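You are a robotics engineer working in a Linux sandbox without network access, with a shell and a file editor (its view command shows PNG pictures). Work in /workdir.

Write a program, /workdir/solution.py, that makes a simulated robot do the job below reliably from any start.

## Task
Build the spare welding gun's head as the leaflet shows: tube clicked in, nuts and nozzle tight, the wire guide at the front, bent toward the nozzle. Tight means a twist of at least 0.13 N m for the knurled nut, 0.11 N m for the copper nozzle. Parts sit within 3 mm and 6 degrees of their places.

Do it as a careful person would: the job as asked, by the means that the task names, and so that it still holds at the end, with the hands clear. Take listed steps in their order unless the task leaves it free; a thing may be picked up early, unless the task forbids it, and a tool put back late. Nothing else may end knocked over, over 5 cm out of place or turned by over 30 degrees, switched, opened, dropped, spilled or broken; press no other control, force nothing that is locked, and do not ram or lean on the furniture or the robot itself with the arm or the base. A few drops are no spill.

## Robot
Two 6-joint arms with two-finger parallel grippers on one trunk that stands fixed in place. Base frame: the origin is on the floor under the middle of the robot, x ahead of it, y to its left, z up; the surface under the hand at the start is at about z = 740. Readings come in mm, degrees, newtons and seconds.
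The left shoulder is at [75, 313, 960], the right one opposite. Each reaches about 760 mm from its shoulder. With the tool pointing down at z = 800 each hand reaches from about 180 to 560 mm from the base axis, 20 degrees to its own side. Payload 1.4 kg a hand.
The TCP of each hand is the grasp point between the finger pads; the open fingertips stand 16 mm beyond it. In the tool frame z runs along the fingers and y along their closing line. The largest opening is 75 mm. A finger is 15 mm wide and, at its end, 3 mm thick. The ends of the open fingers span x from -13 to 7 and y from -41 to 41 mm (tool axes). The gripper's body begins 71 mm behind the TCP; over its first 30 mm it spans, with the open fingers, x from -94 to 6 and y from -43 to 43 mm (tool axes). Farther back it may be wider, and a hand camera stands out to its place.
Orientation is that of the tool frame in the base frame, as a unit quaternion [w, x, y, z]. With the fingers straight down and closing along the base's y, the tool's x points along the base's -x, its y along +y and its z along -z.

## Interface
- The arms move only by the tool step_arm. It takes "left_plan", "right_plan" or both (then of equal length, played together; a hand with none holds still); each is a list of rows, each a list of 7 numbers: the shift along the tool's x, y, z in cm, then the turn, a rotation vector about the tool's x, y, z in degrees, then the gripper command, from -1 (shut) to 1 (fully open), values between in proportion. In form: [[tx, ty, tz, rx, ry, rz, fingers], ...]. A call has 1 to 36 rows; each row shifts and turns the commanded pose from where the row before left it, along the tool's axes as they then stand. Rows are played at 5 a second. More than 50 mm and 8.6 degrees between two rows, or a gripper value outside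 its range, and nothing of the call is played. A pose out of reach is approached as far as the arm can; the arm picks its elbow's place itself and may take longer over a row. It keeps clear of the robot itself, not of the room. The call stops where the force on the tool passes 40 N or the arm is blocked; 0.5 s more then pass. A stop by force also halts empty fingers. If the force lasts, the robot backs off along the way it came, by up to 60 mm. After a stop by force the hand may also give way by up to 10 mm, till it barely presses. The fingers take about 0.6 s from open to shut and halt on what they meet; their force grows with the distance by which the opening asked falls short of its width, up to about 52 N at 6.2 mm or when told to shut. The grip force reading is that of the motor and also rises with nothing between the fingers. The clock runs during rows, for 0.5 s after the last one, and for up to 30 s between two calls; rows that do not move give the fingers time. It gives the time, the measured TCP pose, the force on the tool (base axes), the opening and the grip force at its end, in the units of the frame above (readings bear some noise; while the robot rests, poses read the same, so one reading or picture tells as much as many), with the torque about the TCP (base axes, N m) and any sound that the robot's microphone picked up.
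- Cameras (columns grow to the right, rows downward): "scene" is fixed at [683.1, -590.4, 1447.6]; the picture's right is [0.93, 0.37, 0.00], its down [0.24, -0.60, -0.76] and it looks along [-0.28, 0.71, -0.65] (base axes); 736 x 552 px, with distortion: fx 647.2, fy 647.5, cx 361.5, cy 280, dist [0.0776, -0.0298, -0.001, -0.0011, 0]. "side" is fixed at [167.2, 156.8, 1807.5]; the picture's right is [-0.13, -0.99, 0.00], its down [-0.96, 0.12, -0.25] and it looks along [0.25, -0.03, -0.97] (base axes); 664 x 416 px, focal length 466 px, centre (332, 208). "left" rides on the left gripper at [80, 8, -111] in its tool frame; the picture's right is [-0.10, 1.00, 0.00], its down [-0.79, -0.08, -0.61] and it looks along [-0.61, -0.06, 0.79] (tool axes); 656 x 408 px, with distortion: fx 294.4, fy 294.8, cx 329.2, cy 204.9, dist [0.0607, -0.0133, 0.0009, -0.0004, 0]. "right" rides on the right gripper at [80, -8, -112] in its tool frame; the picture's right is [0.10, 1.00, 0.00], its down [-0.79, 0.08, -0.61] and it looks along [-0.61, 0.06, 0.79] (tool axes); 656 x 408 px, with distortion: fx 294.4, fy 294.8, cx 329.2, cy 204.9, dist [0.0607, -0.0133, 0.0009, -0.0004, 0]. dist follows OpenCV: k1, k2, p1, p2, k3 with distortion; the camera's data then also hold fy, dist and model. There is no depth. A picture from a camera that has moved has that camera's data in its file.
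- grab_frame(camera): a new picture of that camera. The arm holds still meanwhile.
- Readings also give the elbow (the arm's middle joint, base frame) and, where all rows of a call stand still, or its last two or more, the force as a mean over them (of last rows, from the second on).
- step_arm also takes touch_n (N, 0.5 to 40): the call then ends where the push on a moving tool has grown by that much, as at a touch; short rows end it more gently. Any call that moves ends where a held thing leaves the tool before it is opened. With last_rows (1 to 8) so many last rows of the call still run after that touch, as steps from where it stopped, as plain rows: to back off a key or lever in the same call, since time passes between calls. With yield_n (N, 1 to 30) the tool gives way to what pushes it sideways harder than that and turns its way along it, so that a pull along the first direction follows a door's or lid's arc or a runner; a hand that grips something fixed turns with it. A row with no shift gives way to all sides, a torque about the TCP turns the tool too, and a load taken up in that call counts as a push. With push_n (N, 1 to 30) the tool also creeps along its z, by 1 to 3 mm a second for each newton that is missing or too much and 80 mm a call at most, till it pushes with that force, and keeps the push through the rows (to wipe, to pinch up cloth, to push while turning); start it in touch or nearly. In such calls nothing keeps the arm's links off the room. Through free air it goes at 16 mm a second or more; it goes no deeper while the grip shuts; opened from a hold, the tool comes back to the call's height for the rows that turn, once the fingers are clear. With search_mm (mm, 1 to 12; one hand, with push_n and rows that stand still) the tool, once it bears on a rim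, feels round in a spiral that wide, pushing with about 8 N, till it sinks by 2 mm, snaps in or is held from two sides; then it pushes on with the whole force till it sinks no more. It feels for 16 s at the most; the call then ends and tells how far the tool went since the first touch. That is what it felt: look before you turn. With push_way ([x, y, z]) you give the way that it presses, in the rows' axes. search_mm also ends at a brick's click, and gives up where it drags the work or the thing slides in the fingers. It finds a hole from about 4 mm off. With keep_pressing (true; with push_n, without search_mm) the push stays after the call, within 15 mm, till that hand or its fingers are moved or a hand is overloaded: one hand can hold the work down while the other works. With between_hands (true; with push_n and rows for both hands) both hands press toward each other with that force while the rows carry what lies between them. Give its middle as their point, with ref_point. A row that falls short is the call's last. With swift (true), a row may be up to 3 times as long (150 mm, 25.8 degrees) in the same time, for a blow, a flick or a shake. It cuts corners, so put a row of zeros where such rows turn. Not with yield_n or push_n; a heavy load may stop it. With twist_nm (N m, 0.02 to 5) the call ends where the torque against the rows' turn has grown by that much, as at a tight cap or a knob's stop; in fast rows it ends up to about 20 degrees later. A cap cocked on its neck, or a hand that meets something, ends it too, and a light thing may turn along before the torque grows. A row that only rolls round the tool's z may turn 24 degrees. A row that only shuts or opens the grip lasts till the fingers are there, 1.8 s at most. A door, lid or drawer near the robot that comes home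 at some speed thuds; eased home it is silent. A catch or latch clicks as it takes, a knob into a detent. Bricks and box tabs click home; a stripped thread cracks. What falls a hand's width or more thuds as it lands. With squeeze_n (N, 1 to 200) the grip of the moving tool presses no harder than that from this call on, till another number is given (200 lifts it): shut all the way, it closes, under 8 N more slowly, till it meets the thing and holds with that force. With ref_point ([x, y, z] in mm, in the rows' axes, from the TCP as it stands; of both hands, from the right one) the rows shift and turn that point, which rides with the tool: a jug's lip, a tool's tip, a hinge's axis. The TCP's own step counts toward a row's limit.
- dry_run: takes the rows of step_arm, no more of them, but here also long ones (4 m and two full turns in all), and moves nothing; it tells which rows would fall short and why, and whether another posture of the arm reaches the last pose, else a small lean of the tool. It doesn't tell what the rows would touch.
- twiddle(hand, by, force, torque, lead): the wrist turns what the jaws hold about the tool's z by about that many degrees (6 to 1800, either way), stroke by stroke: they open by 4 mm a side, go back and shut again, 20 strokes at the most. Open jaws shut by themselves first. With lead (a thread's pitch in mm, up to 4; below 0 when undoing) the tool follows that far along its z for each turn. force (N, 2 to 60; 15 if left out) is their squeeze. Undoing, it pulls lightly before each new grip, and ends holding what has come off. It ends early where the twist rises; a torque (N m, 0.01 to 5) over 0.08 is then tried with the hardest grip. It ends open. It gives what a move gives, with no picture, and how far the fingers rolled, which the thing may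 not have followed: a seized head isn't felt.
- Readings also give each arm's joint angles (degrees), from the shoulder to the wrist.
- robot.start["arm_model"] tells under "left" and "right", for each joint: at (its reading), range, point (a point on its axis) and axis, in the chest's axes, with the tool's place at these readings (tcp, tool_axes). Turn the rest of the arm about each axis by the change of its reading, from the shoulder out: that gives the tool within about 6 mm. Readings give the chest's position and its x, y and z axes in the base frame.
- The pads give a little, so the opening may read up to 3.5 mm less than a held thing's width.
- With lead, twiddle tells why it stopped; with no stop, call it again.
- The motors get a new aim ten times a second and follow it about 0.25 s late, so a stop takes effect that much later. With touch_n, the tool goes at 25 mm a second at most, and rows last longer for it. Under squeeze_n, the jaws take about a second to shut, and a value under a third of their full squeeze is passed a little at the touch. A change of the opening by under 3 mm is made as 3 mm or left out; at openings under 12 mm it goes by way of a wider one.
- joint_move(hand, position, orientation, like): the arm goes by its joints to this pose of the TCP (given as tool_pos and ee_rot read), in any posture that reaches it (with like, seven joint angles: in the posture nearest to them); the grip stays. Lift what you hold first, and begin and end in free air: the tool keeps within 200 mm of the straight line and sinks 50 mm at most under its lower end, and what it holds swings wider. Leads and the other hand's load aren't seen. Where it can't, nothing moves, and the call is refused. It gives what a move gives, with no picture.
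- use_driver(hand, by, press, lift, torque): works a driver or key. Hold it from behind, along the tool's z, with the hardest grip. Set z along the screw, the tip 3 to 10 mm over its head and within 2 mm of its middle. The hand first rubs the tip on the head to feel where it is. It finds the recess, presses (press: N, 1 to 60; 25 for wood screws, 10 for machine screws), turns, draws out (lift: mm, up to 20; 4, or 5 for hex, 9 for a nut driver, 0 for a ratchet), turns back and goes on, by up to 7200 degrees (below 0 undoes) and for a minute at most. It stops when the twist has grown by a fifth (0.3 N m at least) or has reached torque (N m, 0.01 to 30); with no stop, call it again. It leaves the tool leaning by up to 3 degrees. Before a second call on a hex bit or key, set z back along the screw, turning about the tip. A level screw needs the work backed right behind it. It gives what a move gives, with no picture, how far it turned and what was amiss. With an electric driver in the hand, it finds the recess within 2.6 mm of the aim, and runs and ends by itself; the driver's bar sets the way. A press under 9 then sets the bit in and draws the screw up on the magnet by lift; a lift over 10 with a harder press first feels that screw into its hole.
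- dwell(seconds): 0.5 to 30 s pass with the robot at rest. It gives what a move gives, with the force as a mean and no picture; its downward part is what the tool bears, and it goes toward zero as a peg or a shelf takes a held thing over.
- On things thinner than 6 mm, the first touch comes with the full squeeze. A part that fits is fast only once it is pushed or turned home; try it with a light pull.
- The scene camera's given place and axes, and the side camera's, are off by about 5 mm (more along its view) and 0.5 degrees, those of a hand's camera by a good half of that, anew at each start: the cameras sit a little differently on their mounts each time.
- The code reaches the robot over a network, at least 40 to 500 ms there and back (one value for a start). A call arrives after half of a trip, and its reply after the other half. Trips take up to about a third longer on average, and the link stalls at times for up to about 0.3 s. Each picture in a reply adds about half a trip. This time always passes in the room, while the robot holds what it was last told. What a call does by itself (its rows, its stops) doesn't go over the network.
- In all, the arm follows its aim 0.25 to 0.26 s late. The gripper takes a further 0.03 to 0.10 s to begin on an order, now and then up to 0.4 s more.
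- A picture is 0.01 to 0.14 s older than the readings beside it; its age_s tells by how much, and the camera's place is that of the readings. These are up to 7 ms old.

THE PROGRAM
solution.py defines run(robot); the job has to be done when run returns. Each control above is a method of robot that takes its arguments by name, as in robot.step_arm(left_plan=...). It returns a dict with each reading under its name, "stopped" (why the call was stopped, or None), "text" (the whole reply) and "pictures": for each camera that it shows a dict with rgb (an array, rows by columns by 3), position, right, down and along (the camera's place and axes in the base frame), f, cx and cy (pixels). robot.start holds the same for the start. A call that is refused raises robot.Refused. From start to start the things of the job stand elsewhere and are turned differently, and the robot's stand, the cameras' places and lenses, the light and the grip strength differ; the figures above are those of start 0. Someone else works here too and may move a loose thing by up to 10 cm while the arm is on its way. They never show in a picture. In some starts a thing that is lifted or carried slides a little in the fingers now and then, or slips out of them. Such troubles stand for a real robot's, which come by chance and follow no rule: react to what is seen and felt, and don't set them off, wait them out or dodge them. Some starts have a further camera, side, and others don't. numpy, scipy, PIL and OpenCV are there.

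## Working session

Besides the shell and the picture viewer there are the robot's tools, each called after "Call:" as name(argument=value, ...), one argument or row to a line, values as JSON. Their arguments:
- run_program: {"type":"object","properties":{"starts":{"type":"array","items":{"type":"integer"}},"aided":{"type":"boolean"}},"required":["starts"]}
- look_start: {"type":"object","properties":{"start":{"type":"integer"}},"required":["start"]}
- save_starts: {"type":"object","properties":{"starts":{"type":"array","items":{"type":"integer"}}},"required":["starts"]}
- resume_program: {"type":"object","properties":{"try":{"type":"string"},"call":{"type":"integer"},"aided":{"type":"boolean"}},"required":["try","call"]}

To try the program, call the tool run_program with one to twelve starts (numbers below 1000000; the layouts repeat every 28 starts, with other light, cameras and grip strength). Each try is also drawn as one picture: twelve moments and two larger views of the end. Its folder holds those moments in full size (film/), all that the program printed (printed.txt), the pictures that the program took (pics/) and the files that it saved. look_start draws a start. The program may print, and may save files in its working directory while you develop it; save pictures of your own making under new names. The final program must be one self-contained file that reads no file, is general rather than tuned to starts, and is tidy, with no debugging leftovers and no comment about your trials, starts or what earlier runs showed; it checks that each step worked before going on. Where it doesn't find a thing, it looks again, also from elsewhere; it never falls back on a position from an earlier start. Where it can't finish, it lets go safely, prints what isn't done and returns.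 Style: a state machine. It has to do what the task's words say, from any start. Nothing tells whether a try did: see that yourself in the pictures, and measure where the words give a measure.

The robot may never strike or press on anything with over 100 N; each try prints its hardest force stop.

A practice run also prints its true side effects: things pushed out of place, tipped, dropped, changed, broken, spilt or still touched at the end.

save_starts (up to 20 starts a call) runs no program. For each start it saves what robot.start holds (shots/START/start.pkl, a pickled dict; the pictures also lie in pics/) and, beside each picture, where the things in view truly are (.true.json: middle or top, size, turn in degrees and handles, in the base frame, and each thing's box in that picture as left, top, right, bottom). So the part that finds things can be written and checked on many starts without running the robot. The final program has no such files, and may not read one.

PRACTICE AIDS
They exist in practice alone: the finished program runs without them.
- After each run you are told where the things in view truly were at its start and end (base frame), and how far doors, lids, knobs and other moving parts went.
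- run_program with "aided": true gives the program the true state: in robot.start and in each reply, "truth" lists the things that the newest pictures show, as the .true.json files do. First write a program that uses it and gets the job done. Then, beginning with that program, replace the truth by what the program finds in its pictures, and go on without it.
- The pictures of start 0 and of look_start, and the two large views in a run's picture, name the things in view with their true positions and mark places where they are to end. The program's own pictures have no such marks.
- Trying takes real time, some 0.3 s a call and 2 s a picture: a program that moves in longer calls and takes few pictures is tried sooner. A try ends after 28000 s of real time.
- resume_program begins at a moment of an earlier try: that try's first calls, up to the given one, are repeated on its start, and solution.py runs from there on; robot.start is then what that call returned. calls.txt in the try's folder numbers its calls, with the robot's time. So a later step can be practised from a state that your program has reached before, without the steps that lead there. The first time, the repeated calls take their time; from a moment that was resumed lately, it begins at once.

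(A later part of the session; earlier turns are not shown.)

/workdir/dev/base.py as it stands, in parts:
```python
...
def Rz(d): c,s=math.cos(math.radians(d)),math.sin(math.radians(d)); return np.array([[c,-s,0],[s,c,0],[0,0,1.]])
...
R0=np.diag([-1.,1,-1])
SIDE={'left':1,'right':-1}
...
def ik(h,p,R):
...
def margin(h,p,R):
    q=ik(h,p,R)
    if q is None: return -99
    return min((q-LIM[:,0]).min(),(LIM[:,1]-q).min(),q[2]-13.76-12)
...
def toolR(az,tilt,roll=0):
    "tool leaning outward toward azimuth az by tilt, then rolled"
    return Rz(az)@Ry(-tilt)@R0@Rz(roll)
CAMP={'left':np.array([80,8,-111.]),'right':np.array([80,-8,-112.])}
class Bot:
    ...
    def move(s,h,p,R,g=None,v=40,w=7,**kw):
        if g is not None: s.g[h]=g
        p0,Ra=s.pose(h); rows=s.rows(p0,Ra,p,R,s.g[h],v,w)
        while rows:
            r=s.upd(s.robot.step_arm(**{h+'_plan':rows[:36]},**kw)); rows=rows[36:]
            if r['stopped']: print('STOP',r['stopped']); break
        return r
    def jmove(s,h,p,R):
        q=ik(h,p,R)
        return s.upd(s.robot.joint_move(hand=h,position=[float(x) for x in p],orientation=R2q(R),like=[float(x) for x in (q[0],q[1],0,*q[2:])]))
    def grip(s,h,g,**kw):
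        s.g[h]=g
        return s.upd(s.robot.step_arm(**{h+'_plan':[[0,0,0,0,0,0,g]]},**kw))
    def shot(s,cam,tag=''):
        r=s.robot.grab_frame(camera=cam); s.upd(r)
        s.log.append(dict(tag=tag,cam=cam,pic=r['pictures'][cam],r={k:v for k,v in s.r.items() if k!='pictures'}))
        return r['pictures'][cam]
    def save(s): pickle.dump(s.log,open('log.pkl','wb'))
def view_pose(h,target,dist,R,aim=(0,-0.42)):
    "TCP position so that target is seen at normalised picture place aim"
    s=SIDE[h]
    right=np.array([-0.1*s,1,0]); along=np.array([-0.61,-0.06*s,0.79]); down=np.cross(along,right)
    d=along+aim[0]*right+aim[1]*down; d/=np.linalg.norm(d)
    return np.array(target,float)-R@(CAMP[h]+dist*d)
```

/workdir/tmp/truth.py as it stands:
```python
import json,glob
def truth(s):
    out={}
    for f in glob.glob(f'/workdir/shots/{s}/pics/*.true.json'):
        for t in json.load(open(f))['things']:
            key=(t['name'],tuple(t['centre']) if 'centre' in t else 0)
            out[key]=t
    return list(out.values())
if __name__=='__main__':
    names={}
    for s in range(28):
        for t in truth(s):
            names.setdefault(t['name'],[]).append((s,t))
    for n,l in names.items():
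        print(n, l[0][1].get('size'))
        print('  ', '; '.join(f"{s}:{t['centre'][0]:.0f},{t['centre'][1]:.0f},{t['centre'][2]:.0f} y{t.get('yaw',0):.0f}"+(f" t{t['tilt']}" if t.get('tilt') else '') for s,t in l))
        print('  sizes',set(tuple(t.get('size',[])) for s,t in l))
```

Call:
run_program(
  starts=[0],
  aided=true,
)

```text
start 0: the program ran to its end; ended at 97 s after 84 calls; force stops 0; side effects: none; picture: runs/005_start0/film.png
truly, at the start (base frame, mm): collimator lens middle [354.0, 302.0, 746.0], turned 110.0 degrees; focus lens middle [538.0, 261.0, 746.0], turned 149.0 degrees; seal frame middle [503.0, 400.0, 744.0], turned 180.0 degrees; cover glass middle [614.0, 359.0, 746.0], turned 39.0 degrees; front plate middle [368.0, 173.0, 752.0], turned -41.0 degrees; guide arm middle [563.0, 161.0, 746.0], turned 60.0 degrees; wire guide middle [561.0, -182.0, 800.0], turned -90.0 degrees; knurled nut middle [448.0, 187.0, 750.0], turned -75.0 degrees; knurled nut middle [378.0, 87.0, 750.0], turned 177.0 degrees; scale tube middle [483.0, -182.0, 783.0], turned -90.0 degrees; copper nozzle middle [397.0, -244.0, 749.0], turned 171.0 degrees; blue work t-shirt middle [496.0, -558.0, 777.0], its own corners (two of the hem, then the upper outer ends) [[398.0, -598.0, 742.0], [491.0, -525.0, 743.0], [405.0, -445.0, 741.0], [448.0, -615.0, 741.0]], the middle of its top edge [603.0, -456.0, 742.0], 14% lying open
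truly, at the end (base frame, mm): collimator lens middle [354.0, 302.0, 746.0], turned 110.0 degrees; focus lens middle [538.0, 261.0, 746.0], turned 149.0 degrees; seal frame middle [503.0, 400.0, 744.0], turned 180.0 degrees; cover glass middle [614.0, 359.0, 746.0], turned 39.0 degrees; front plate middle [368.0, 173.0, 752.0], turned -41.0 degrees; guide arm middle [563.0, 161.0, 746.0], turned 60.0 degrees; wire guide middle [561.0, -182.0, 800.0], turned -90.0 degrees; knurled nut middle [448.0, 187.0, 750.0], turned -75.0 degrees; knurled nut middle [378.0, 87.0, 750.0], turned 177.0 degrees; scale tube middle [483.0, -182.0, 783.0], turned -90.0 degrees; copper nozzle middle [397.0, -244.0, 749.0], turned 171.0 degrees; blue work t-shirt middle [496.0, -558.0, 777.0], its own corners (two of the hem, then the upper outer ends) [[398.0, -598.0, 742.0], [491.0, -525.0, 743.0], [405.0, -445.0, 741.0], [448.0, -615.0, 741.0]], the middle of its top edge [603.0, -456.0, 742.0], 14% lying open; gun leaflet middle [785.0, 16.0, 873.0], turned -83.0 degrees
None [ 400. -300. 1000.] [ 5.9  0.1 -0.9] [ 0.2 -1.3 -0.1]
leaf130_50 [ 738. -133.  972.] [-12.3  -3.8 -14.2] [ 0.   3.3 -0.7]
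leaf130_-70 [ 658. -151.  937.] [2.6 1.4 8.3] [ 0.8 -1.9  0.7]
leaf20_-70 [614. -54. 960.] [ 3.2  0.9 -1.1] [ 0.1 -0.1  0.1]
leaf20_50 [724. -24. 972.] [-4.7  2.1  8.7] [-0.1  0.1  0. ]
None [ 400. -300. 1000.] [  6.2   0.  -11.8] [-0.5  0.6 -0.3]
block [ 508. -182.  920.] [-9.1 -3.2  0.9] [-0.1  1.1 -0.1]
block [ 500. -213.  896.] [-1.3 -0.1 -0.9] [0.  0.3 0. ]
block [ 467. -170.  878.] [-0.8 -0.9  2.4] [ 0.1 -0.  -0.1]
noz [ 428. -241.  822.] [1.3 1.1 3.1] [ 0.  -0.3 -0.1]
noz [ 406. -274.  822.] [ 1.5 -0.3  4.7] [ 0.1 -0.7 -0.2]
gun [450.   7. 928.] [ 0.5  0.9 -0.6] [-0.5  0.1 -0.3]
gun [470. -31. 913.] [0.9 3.8 1.9] [ 0.5 -0.4  0.4]
None [ 300. -400. 1000.] [ 2.  -2.1 -0.6] [0.  0.  0.7]
None [ 400.  250. 1000.] [-1.1  1.8  0.9] [ 0.  -0.2  0.2]
leaf-130_50 [705. 165. 973.] [-1.3  0.3 -0.5] [0.  0.4 0.2]
leaf-130_-70 [663. 155. 909.] [ 3.5 -2.3  1.9] [-0.6 -0.8 -0.4]
leaf-30_-70 [630.  74. 944.] [-1.4  1.2 -2.9] [0.3 0.7 0.1]
leaf-30_30 [708.  65. 955.] [ 2.3 -5.1 13.3] [-0.3 -1.3  0.1]
None [ 400.  250. 1000.] [-0.1  1.2 -7.7] [ 0.3  1.1 -0.3]
gun [484.  80. 939.] [-2.   4.3  2.4] [0.2 0.1 0.9]
gun [425.  68. 916.] [ 1.3 -0.2 -2.7] [ 0.1  0.7 -1. ]
gun [479. 137. 910.] [-1.1 -1.   2.8] [-0.  -0.9  0.5]
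arm [542. 164. 848.] [1.1 1.7 1.9] [ 0.4 -0.1  0.3]
arm [546. 186. 846.] [-0.6 -0.6  4.2] [ 0.2 -0.  -0.2]
fp [397. 162. 819.] [ 1.  -0.5  5.5] [-0.2 -0.7 -0.1]
fp [357. 185. 823.] [ 1.6 -1.1  3.8] [-0.3 -0.7 -0.3]
nut [400.  64. 819.] [ 1.  -1.9  2.6] [-0.2 -0.2 -0.1]
green [385. 299. 819.] [1.3 0.5 4.6] [ 0.1 -1.   0.2]
seal [521. 397. 823.] [3.9 1.5 7.7] [ 0.1 -1.   0.1]
red [605. 356. 825.] [ 2.9  0.1 10. ] [-0.2 -1.2 -0.3]
```

```bash
cd /workdir/dev; cat > show.py <<'E'
import pickle,sys,cv2,numpy as np
def load(run): 
    import glob
    return pickle.load(open(glob.glob(f'/workdir/runs/{int(run):03d}_*/log.pkl')[0],'rb'))
def tile(ims,n,out='/workdir/tmp/a.png'):
    H=max(i.shape[0] for i in ims);W=max(i.shape[1] for i in ims)
    ims=[cv2.copyMakeBorder(i,0,H-i.shape[0],0,W-i.shape[1],cv2.BORDER_CONSTANT) for i in ims]
    while len(ims)%n: ims.append(np.zeros_like(ims[0]))
    cv2.imwrite(out,np.vstack([np.hstack(ims[i:i+n]) for i in range(0,len(ims),n)])[:,:,::-1])
def crop(im,x,y,w,h,f,flip=False):
    c=cv2.getRectSubPix(np.ascontiguousarray(im),(w,h),(float(x)-.5*(w%2==0),float(y)-.5*(h%2==0)))
    c=cv2.resize(c,None,fx=f,fy=f,interpolation=cv2.INTER_CUBIC)
    return np.ascontiguousarray(c[::-1,::-1]) if flip else c
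E
python3 -c "
from show import *
L=load(5); print([(i,l['tag']) for i,l in enumerate(L)])
tile([crop(L[i]['pic']['rgb'],328,120,400,240,2.2,True) for i in (0,1,2,3,11,12)],2)"
```

```text
[(0, 'leaf130_50'), (1, 'leaf130_-70'), (2, 'leaf20_-70'), (3, 'leaf20_50'), (4, 'block'), (5, 'block'), (6, 'block'), (7, 'noz'), (8, 'noz'), (9, 'gun'), (10, 'gun'), (11, 'leaf-130_50'), (12, 'leaf-130_-70'), (13, 'leaf-30_-70'), (14, 'leaf-30_30'), (15, 'gun'), (16, 'gun'), (17, 'gun'), (18, 'arm'), (19, 'arm'), (20, 'fp'), (21, 'fp'), (22, 'nut'), (23, 'green'), (24, 'seal'), (25, 'red')]
```

View /workdir/tmp/a.png

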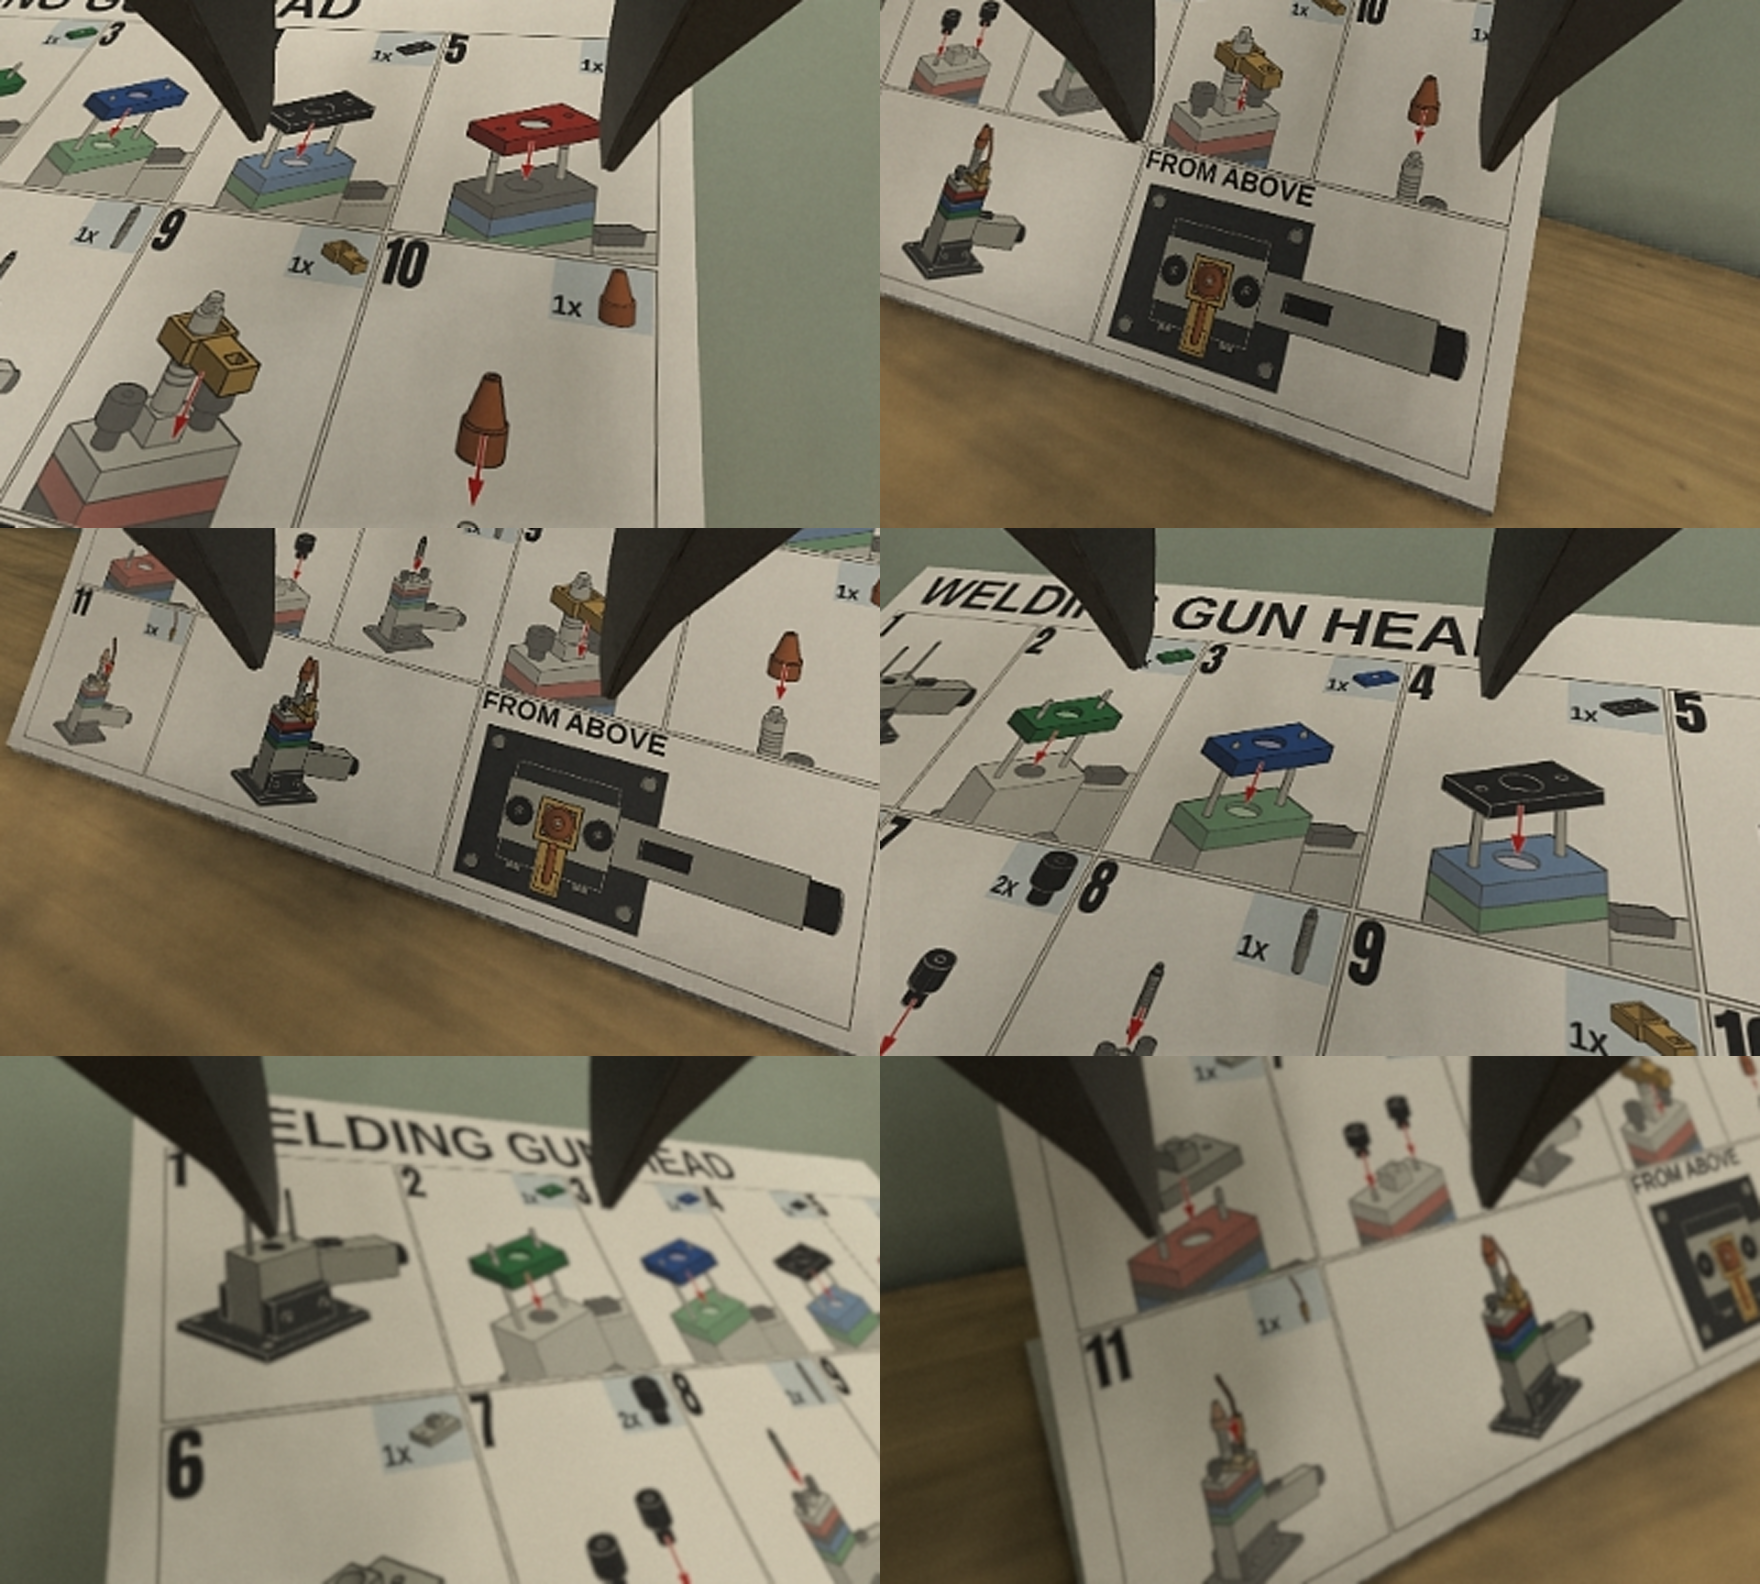

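```bash
cd /workdir/dev; python3 -c "
from show import *
L=load(5)
tile([crop(L[i]['pic']['rgb'],328,110,330,220,2,True) for i in (4,5,6,9,10,15,16,17,7)],3)
tile([crop(L[i]['pic']['rgb'],328,90,160,130,3,True) for i in (8,18,19,20,21,22,23,24)],4,'/workdir/tmp/b.png')"
```

```text
(no output)
```

View /workdir/tmp/a.png

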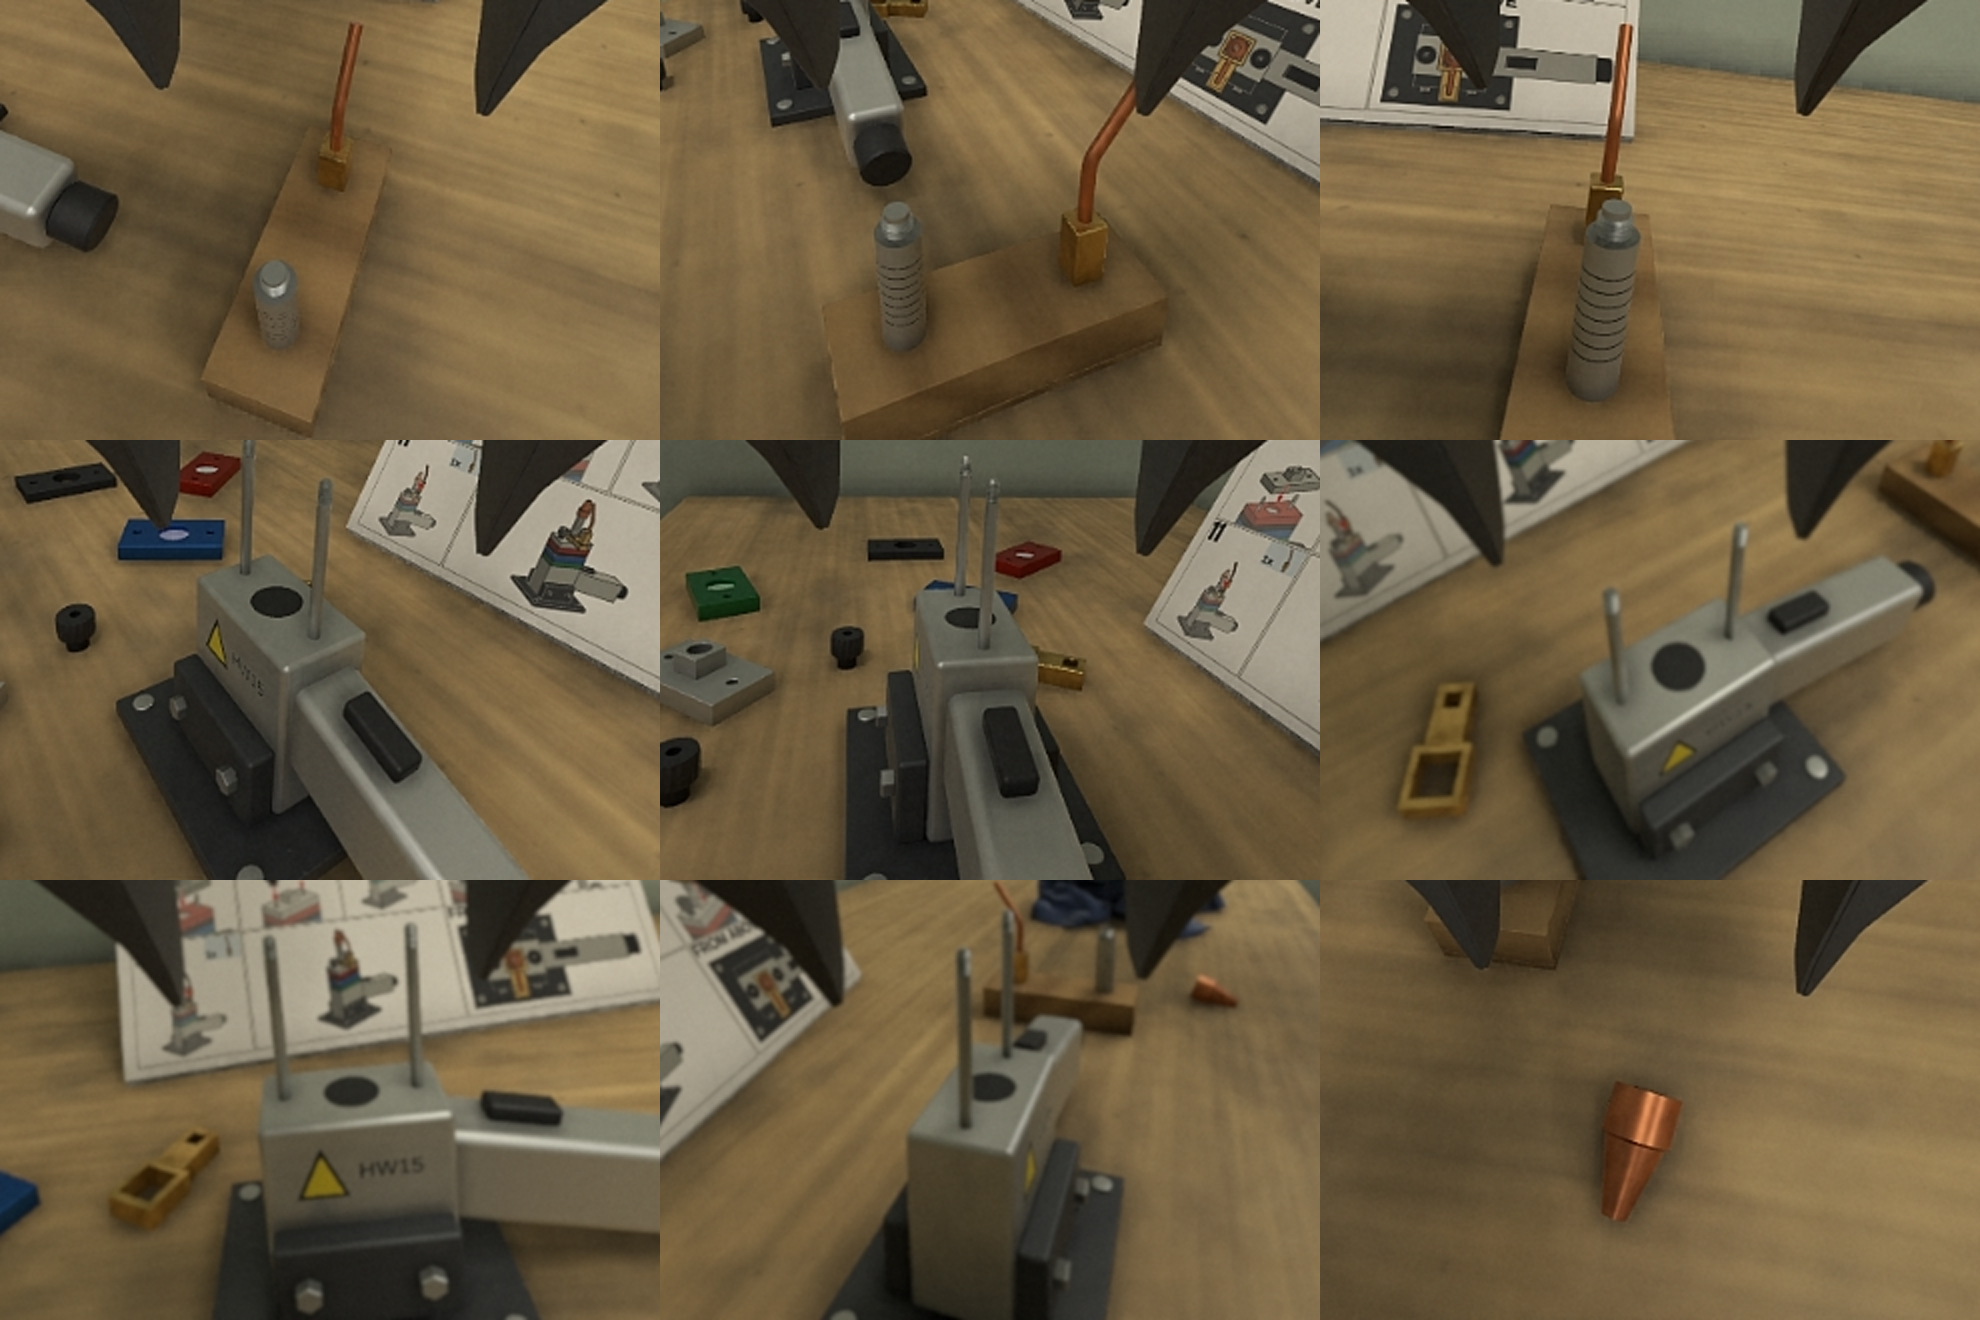

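View /workdir/tmp/b.png

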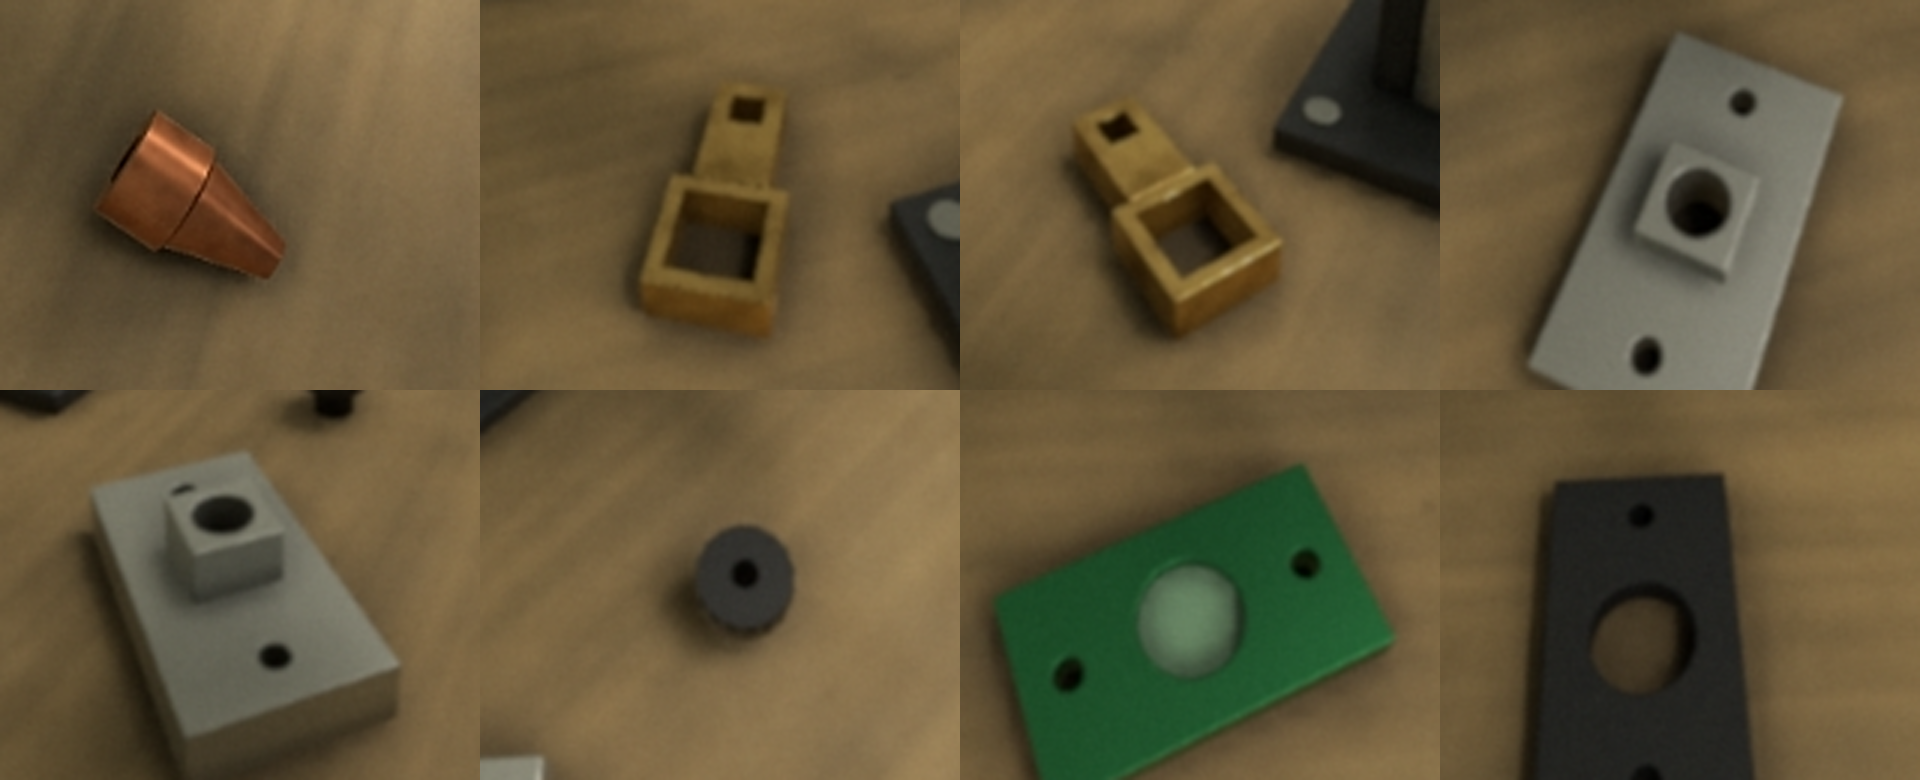

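```bash
cd /workdir/dev
python3 -c "
from show import *
out=[]
for s in range(28):
    d=pickle.load(open(f'/workdir/shots/{s}/start.pkl','rb'))
    o=[]
    for h in ('left','right'):
        g=cv2.cvtColor(d['pictures'][h]['rgb'],cv2.COLOR_RGB2GRAY).astype(np.float32)
        pr=g[215:260,235:275]; dd=np.abs(np.diff(pr,axis=1)); w=np.median((pr.max(1)-pr.min(1))/dd.max(1))
        n=np.std(g[330:345,130:150]-cv2.GaussianBlur(g,(0,0),1.5)[330:345,130:150])
        o.append(f'{h[0]} w{w:.1f} n{n:.1f} b{g[:150].mean():.0f}')
    out.append(f'{s}: '+' '.join(o))
print(' | '.join(out))
ims=[]
for s in (0,1,2,3,5,9):
    d=pickle.load(open(f'/workdir/shots/{s}/start.pkl','rb'))
    for h in ('left','right'): ims.append(crop(d['pictures'][h]['rgb'],330,175,200,60,4))
tile(ims,2)
"
```

```text
0: l w2.7 n12.7 b110 r w1.4 n7.0 b123 | 1: l w1.5 n1.6 b137 r w2.3 n6.3 b106 | 2: l w1.3 n4.5 b126 r w2.1 n5.2 b113 | 3: l w1.7 n17.1 b100 r w4.1 n7.0 b108 | 4: l w2.6 n0.8 b120 r w2.5 n6.2 b94 | 5: l w3.0 n1.8 b105 r w1.8 n8.5 b136 | 6: l w2.2 n4.8 b127 r w1.6 n7.2 b115 | 7: l w2.4 n14.5 b123 r w3.3 n5.9 b116 | 8: l w2.1 n12.9 b102 r w1.6 n8.5 b126 | 9: l w3.3 n1.3 b109 r w2.4 n6.7 b130 | 10: l w2.8 n5.9 b117 r w2.0 n9.0 b127 | 11: l w2.0 n8.3 b113 r w2.8 n6.1 b117 | 12: l w2.4 n15.3 b118 r w2.7 n8.0 b134 | 13: l w3.3 n0.7 b124 r w2.5 n10.6 b117 | 14: l w1.4 n16.4 b108 r w1.5 n10.6 b126 | 15: l w1.8 n2.1 b107 r w1.8 n8.6 b110 | 16: l w2.1 n0.9 b125 r w3.0 n6.6 b118 | 17: l w1.8 n6.7 b103 r w1.5 n6.8 b106 | 18: l w2.9 n6.1 b122 r w2.2 n6.6 b121 | 19: l w1.9 n4.9 b125 r w2.9 n4.5 b117 | 20: l w1.5 n4.0 b113 r w1.6 n7.0 b115 | 21: l w1.7 n3.4 b115 r w2.6 n7.8 b139 | 22: l w1.4 n6.8 b99 r w2.5 n5.6 b105 | 23: l w1.5 n23.3 b121 r w2.0 n9.9 b117 | 24: l w1.6 n2.8 b119 r w4.5 n6.3 b93 | 25: l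 w1.9 n3.7 b140 r w1.8 n7.1 b115 | 26: l w2.5 n1.7 b105 r w1.9 n7.9 b116 | 27: l w2.3 n8.4 b94 r w2.1 n5.0 b115
```

View /workdir/tmp/a.png

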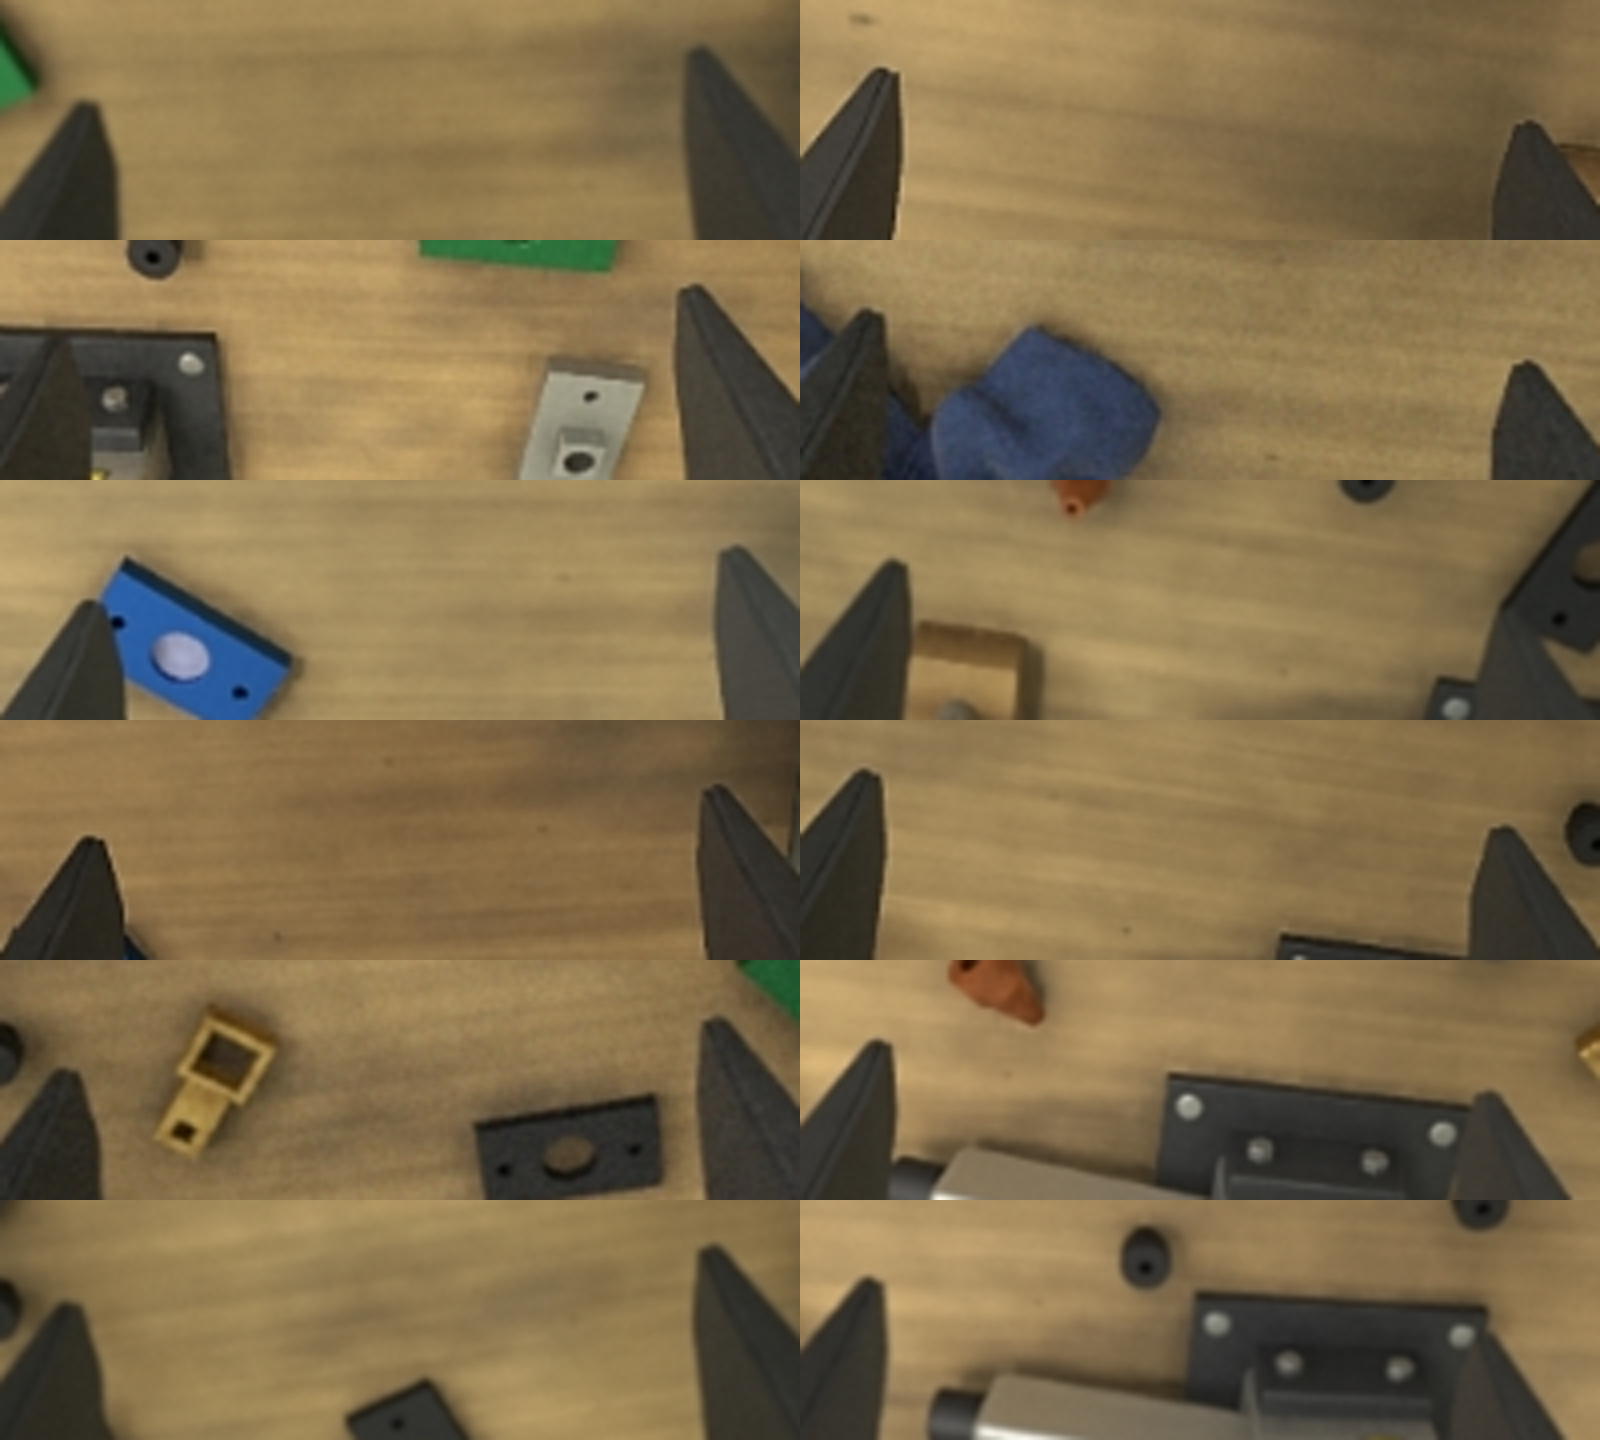

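```bash
cd /workdir/dev; cat > e2.py <<'E'
def plan(h,G,n,seed):
    rng=np.random.default_rng(seed); P=[]
    while len(P)<n:
        az=rng.uniform(-100,100); tilt=rng.uniform(0,55); roll=rng.uniform(-100,100)*(rng.random()<0.6)
        R=toolR(az,tilt,roll); d=rng.uniform(215,380)
        p=view_pose(h,G+rng.normal(0,12,3),d,R,(rng.uniform(-.3,.3),rng.uniform(-.5,-.3)))
        cam=p+R@CAMP[h]
        if margin(h,p,R)<4 or p[2]<945 or cam[2]<960 or p[0]<220 or p[0]>600 or (p-R@[50,0,85])[2]<990: continue
        P.append((p,R))
    # short tour
    out=[P.pop(0)]
    while P:
        q0=ik(h,*out[-1]); i=int(np.argmin([np.abs(ik(h,*x)-q0).sum() for x in P])); out.append(P.pop(i))
    return out
def run(robot):
    b=Bot(robot); G=np.array([503,-75,810.])
    park={h:(np.array([260,430.*SIDE[h],1000]),toolR(25*SIDE[h],0)) for h in SIDE}
    for h in SIDE: b.move(h,*park[h])
    for h in ('right','left'):
        b.move(h,[330,330*SIDE[h],900],R0)
        for g in (1,0.3,-0.4,-1):
            b.grip(h,g); b.shot(h,'gap')
        b.grip(h,1)
        b.move(h,[330,330*SIDE[h],1000],R0)
        for i,(p,R) in enumerate(plan(h,G,22,1)):
            try: b.jmove(h,p,R)
            except robot.Refused as e: print(e); continue
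            b.shot(h,'gun')
            if i%6==0:
                for d in (1,-1):
                    b.move(h,p+d*np.array([10,15,10]),R@Rz(3*d)); b.move(h,p,R); b.shot(h,'gun')
        b.jmove(h,*park[h])
    b.save()
E
cat base.py e2.py > ../solution.py; cd ..; python3 -c "
from solution import *
for h in SIDE:
  print([np.round(ik(h,p,R)).astype(int).tolist() for p,R in plan(h,np.array([503,-75,810.]),22,1)][::3])"
```

```text
[[48, 22, 80, 47, 95, 9], [39, 30, 59, 59, 95, -23], [38, 38, 43, 74, 91, 2], [28, 23, 76, 59, 63, -72], [49, 31, 75, 44, 114, 36], [53, 10, 99, 38, 121, 9], [30, 11, 108, 22, 59, -33], [53, 50, 39, 76, 117, 59]]
[[31, 12, 83, 70, 85, -19], [13, 33, 65, 67, 86, 27], [24, 29, 57, 78, 87, 17], [36, 22, 80, 57, 106, 35], [57, 18, 90, 49, 128, 83], [27, 47, 45, 76, 100, 39], [44, -31, 143, 20, 114, 21], [25, 34, 61, 70, 79, -66]]
```

Call:
run_program(
  starts=[14],
  aided=true,
)

```text
start 14: the program ran to its end; ended at 129 s after 162 calls; force stops 0; side effects: none; picture: runs/006_start14/film.png
truly, at the start (base frame, mm): collimator lens middle [397.0, -111.0, 746.0], turned -1.0 degrees; focus lens middle [591.0, 60.0, 746.0], turned -155.0 degrees; seal frame middle [619.0, -79.0, 744.0], turned 155.0 degrees; cover glass middle [485.0, 61.0, 746.0], turned -47.0 degrees; front plate middle [525.0, 230.0, 752.0], turned 168.0 degrees; guide arm middle [439.0, -186.0, 746.0], turned -116.0 degrees; wire guide middle [561.0, -332.0, 800.0], turned -90.0 degrees; knurled nut middle [373.0, 48.0, 750.0], turned 120.0 degrees; knurled nut middle [347.0, -61.0, 750.0], turned -91.0 degrees; scale tube middle [483.0, -332.0, 783.0], turned -90.0 degrees; copper nozzle middle [410.0, -246.0, 758.0], turned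 -96.0 degrees
truly, at the end (base frame, mm): collimator lens middle [397.0, -111.0, 746.0], turned -1.0 degrees; focus lens middle [591.0, 60.0, 746.0], turned -155.0 degrees; seal frame middle [619.0, -79.0, 744.0], turned 155.0 degrees; cover glass middle [485.0, 61.0, 746.0], turned -47.0 degrees; front plate middle [525.0, 230.0, 752.0], turned 168.0 degrees; guide arm middle [439.0, -186.0, 746.0], turned -116.0 degrees; wire guide middle [561.0, -332.0, 800.0], turned -90.0 degrees; knurled nut middle [373.0, 48.0, 750.0], turned 120.0 degrees; knurled nut middle [347.0, -61.0, 750.0], turned -91.0 degrees; scale tube middle [483.0, -332.0, 783.0], turned -90.0 degrees; copper nozzle middle [410.0, -246.0, 758.0], turned -96.0 degrees; blue work t-shirt middle [496.0, -709.0, 777.0], its own corners (two of the hem, then the upper outer ends) [[397.0, -749.0, 742.0], [490.0, -675.0, 743.0], [405.0, -595.0, 741.0], [448.0, -765.0, 741.0]], the middle of its top edge [603.0, -606.0, 742.0], 14% lying open
```

```bash
ls /workdir/runs
```

```text
003_start2
004_start0
005_start0
006_start14
```

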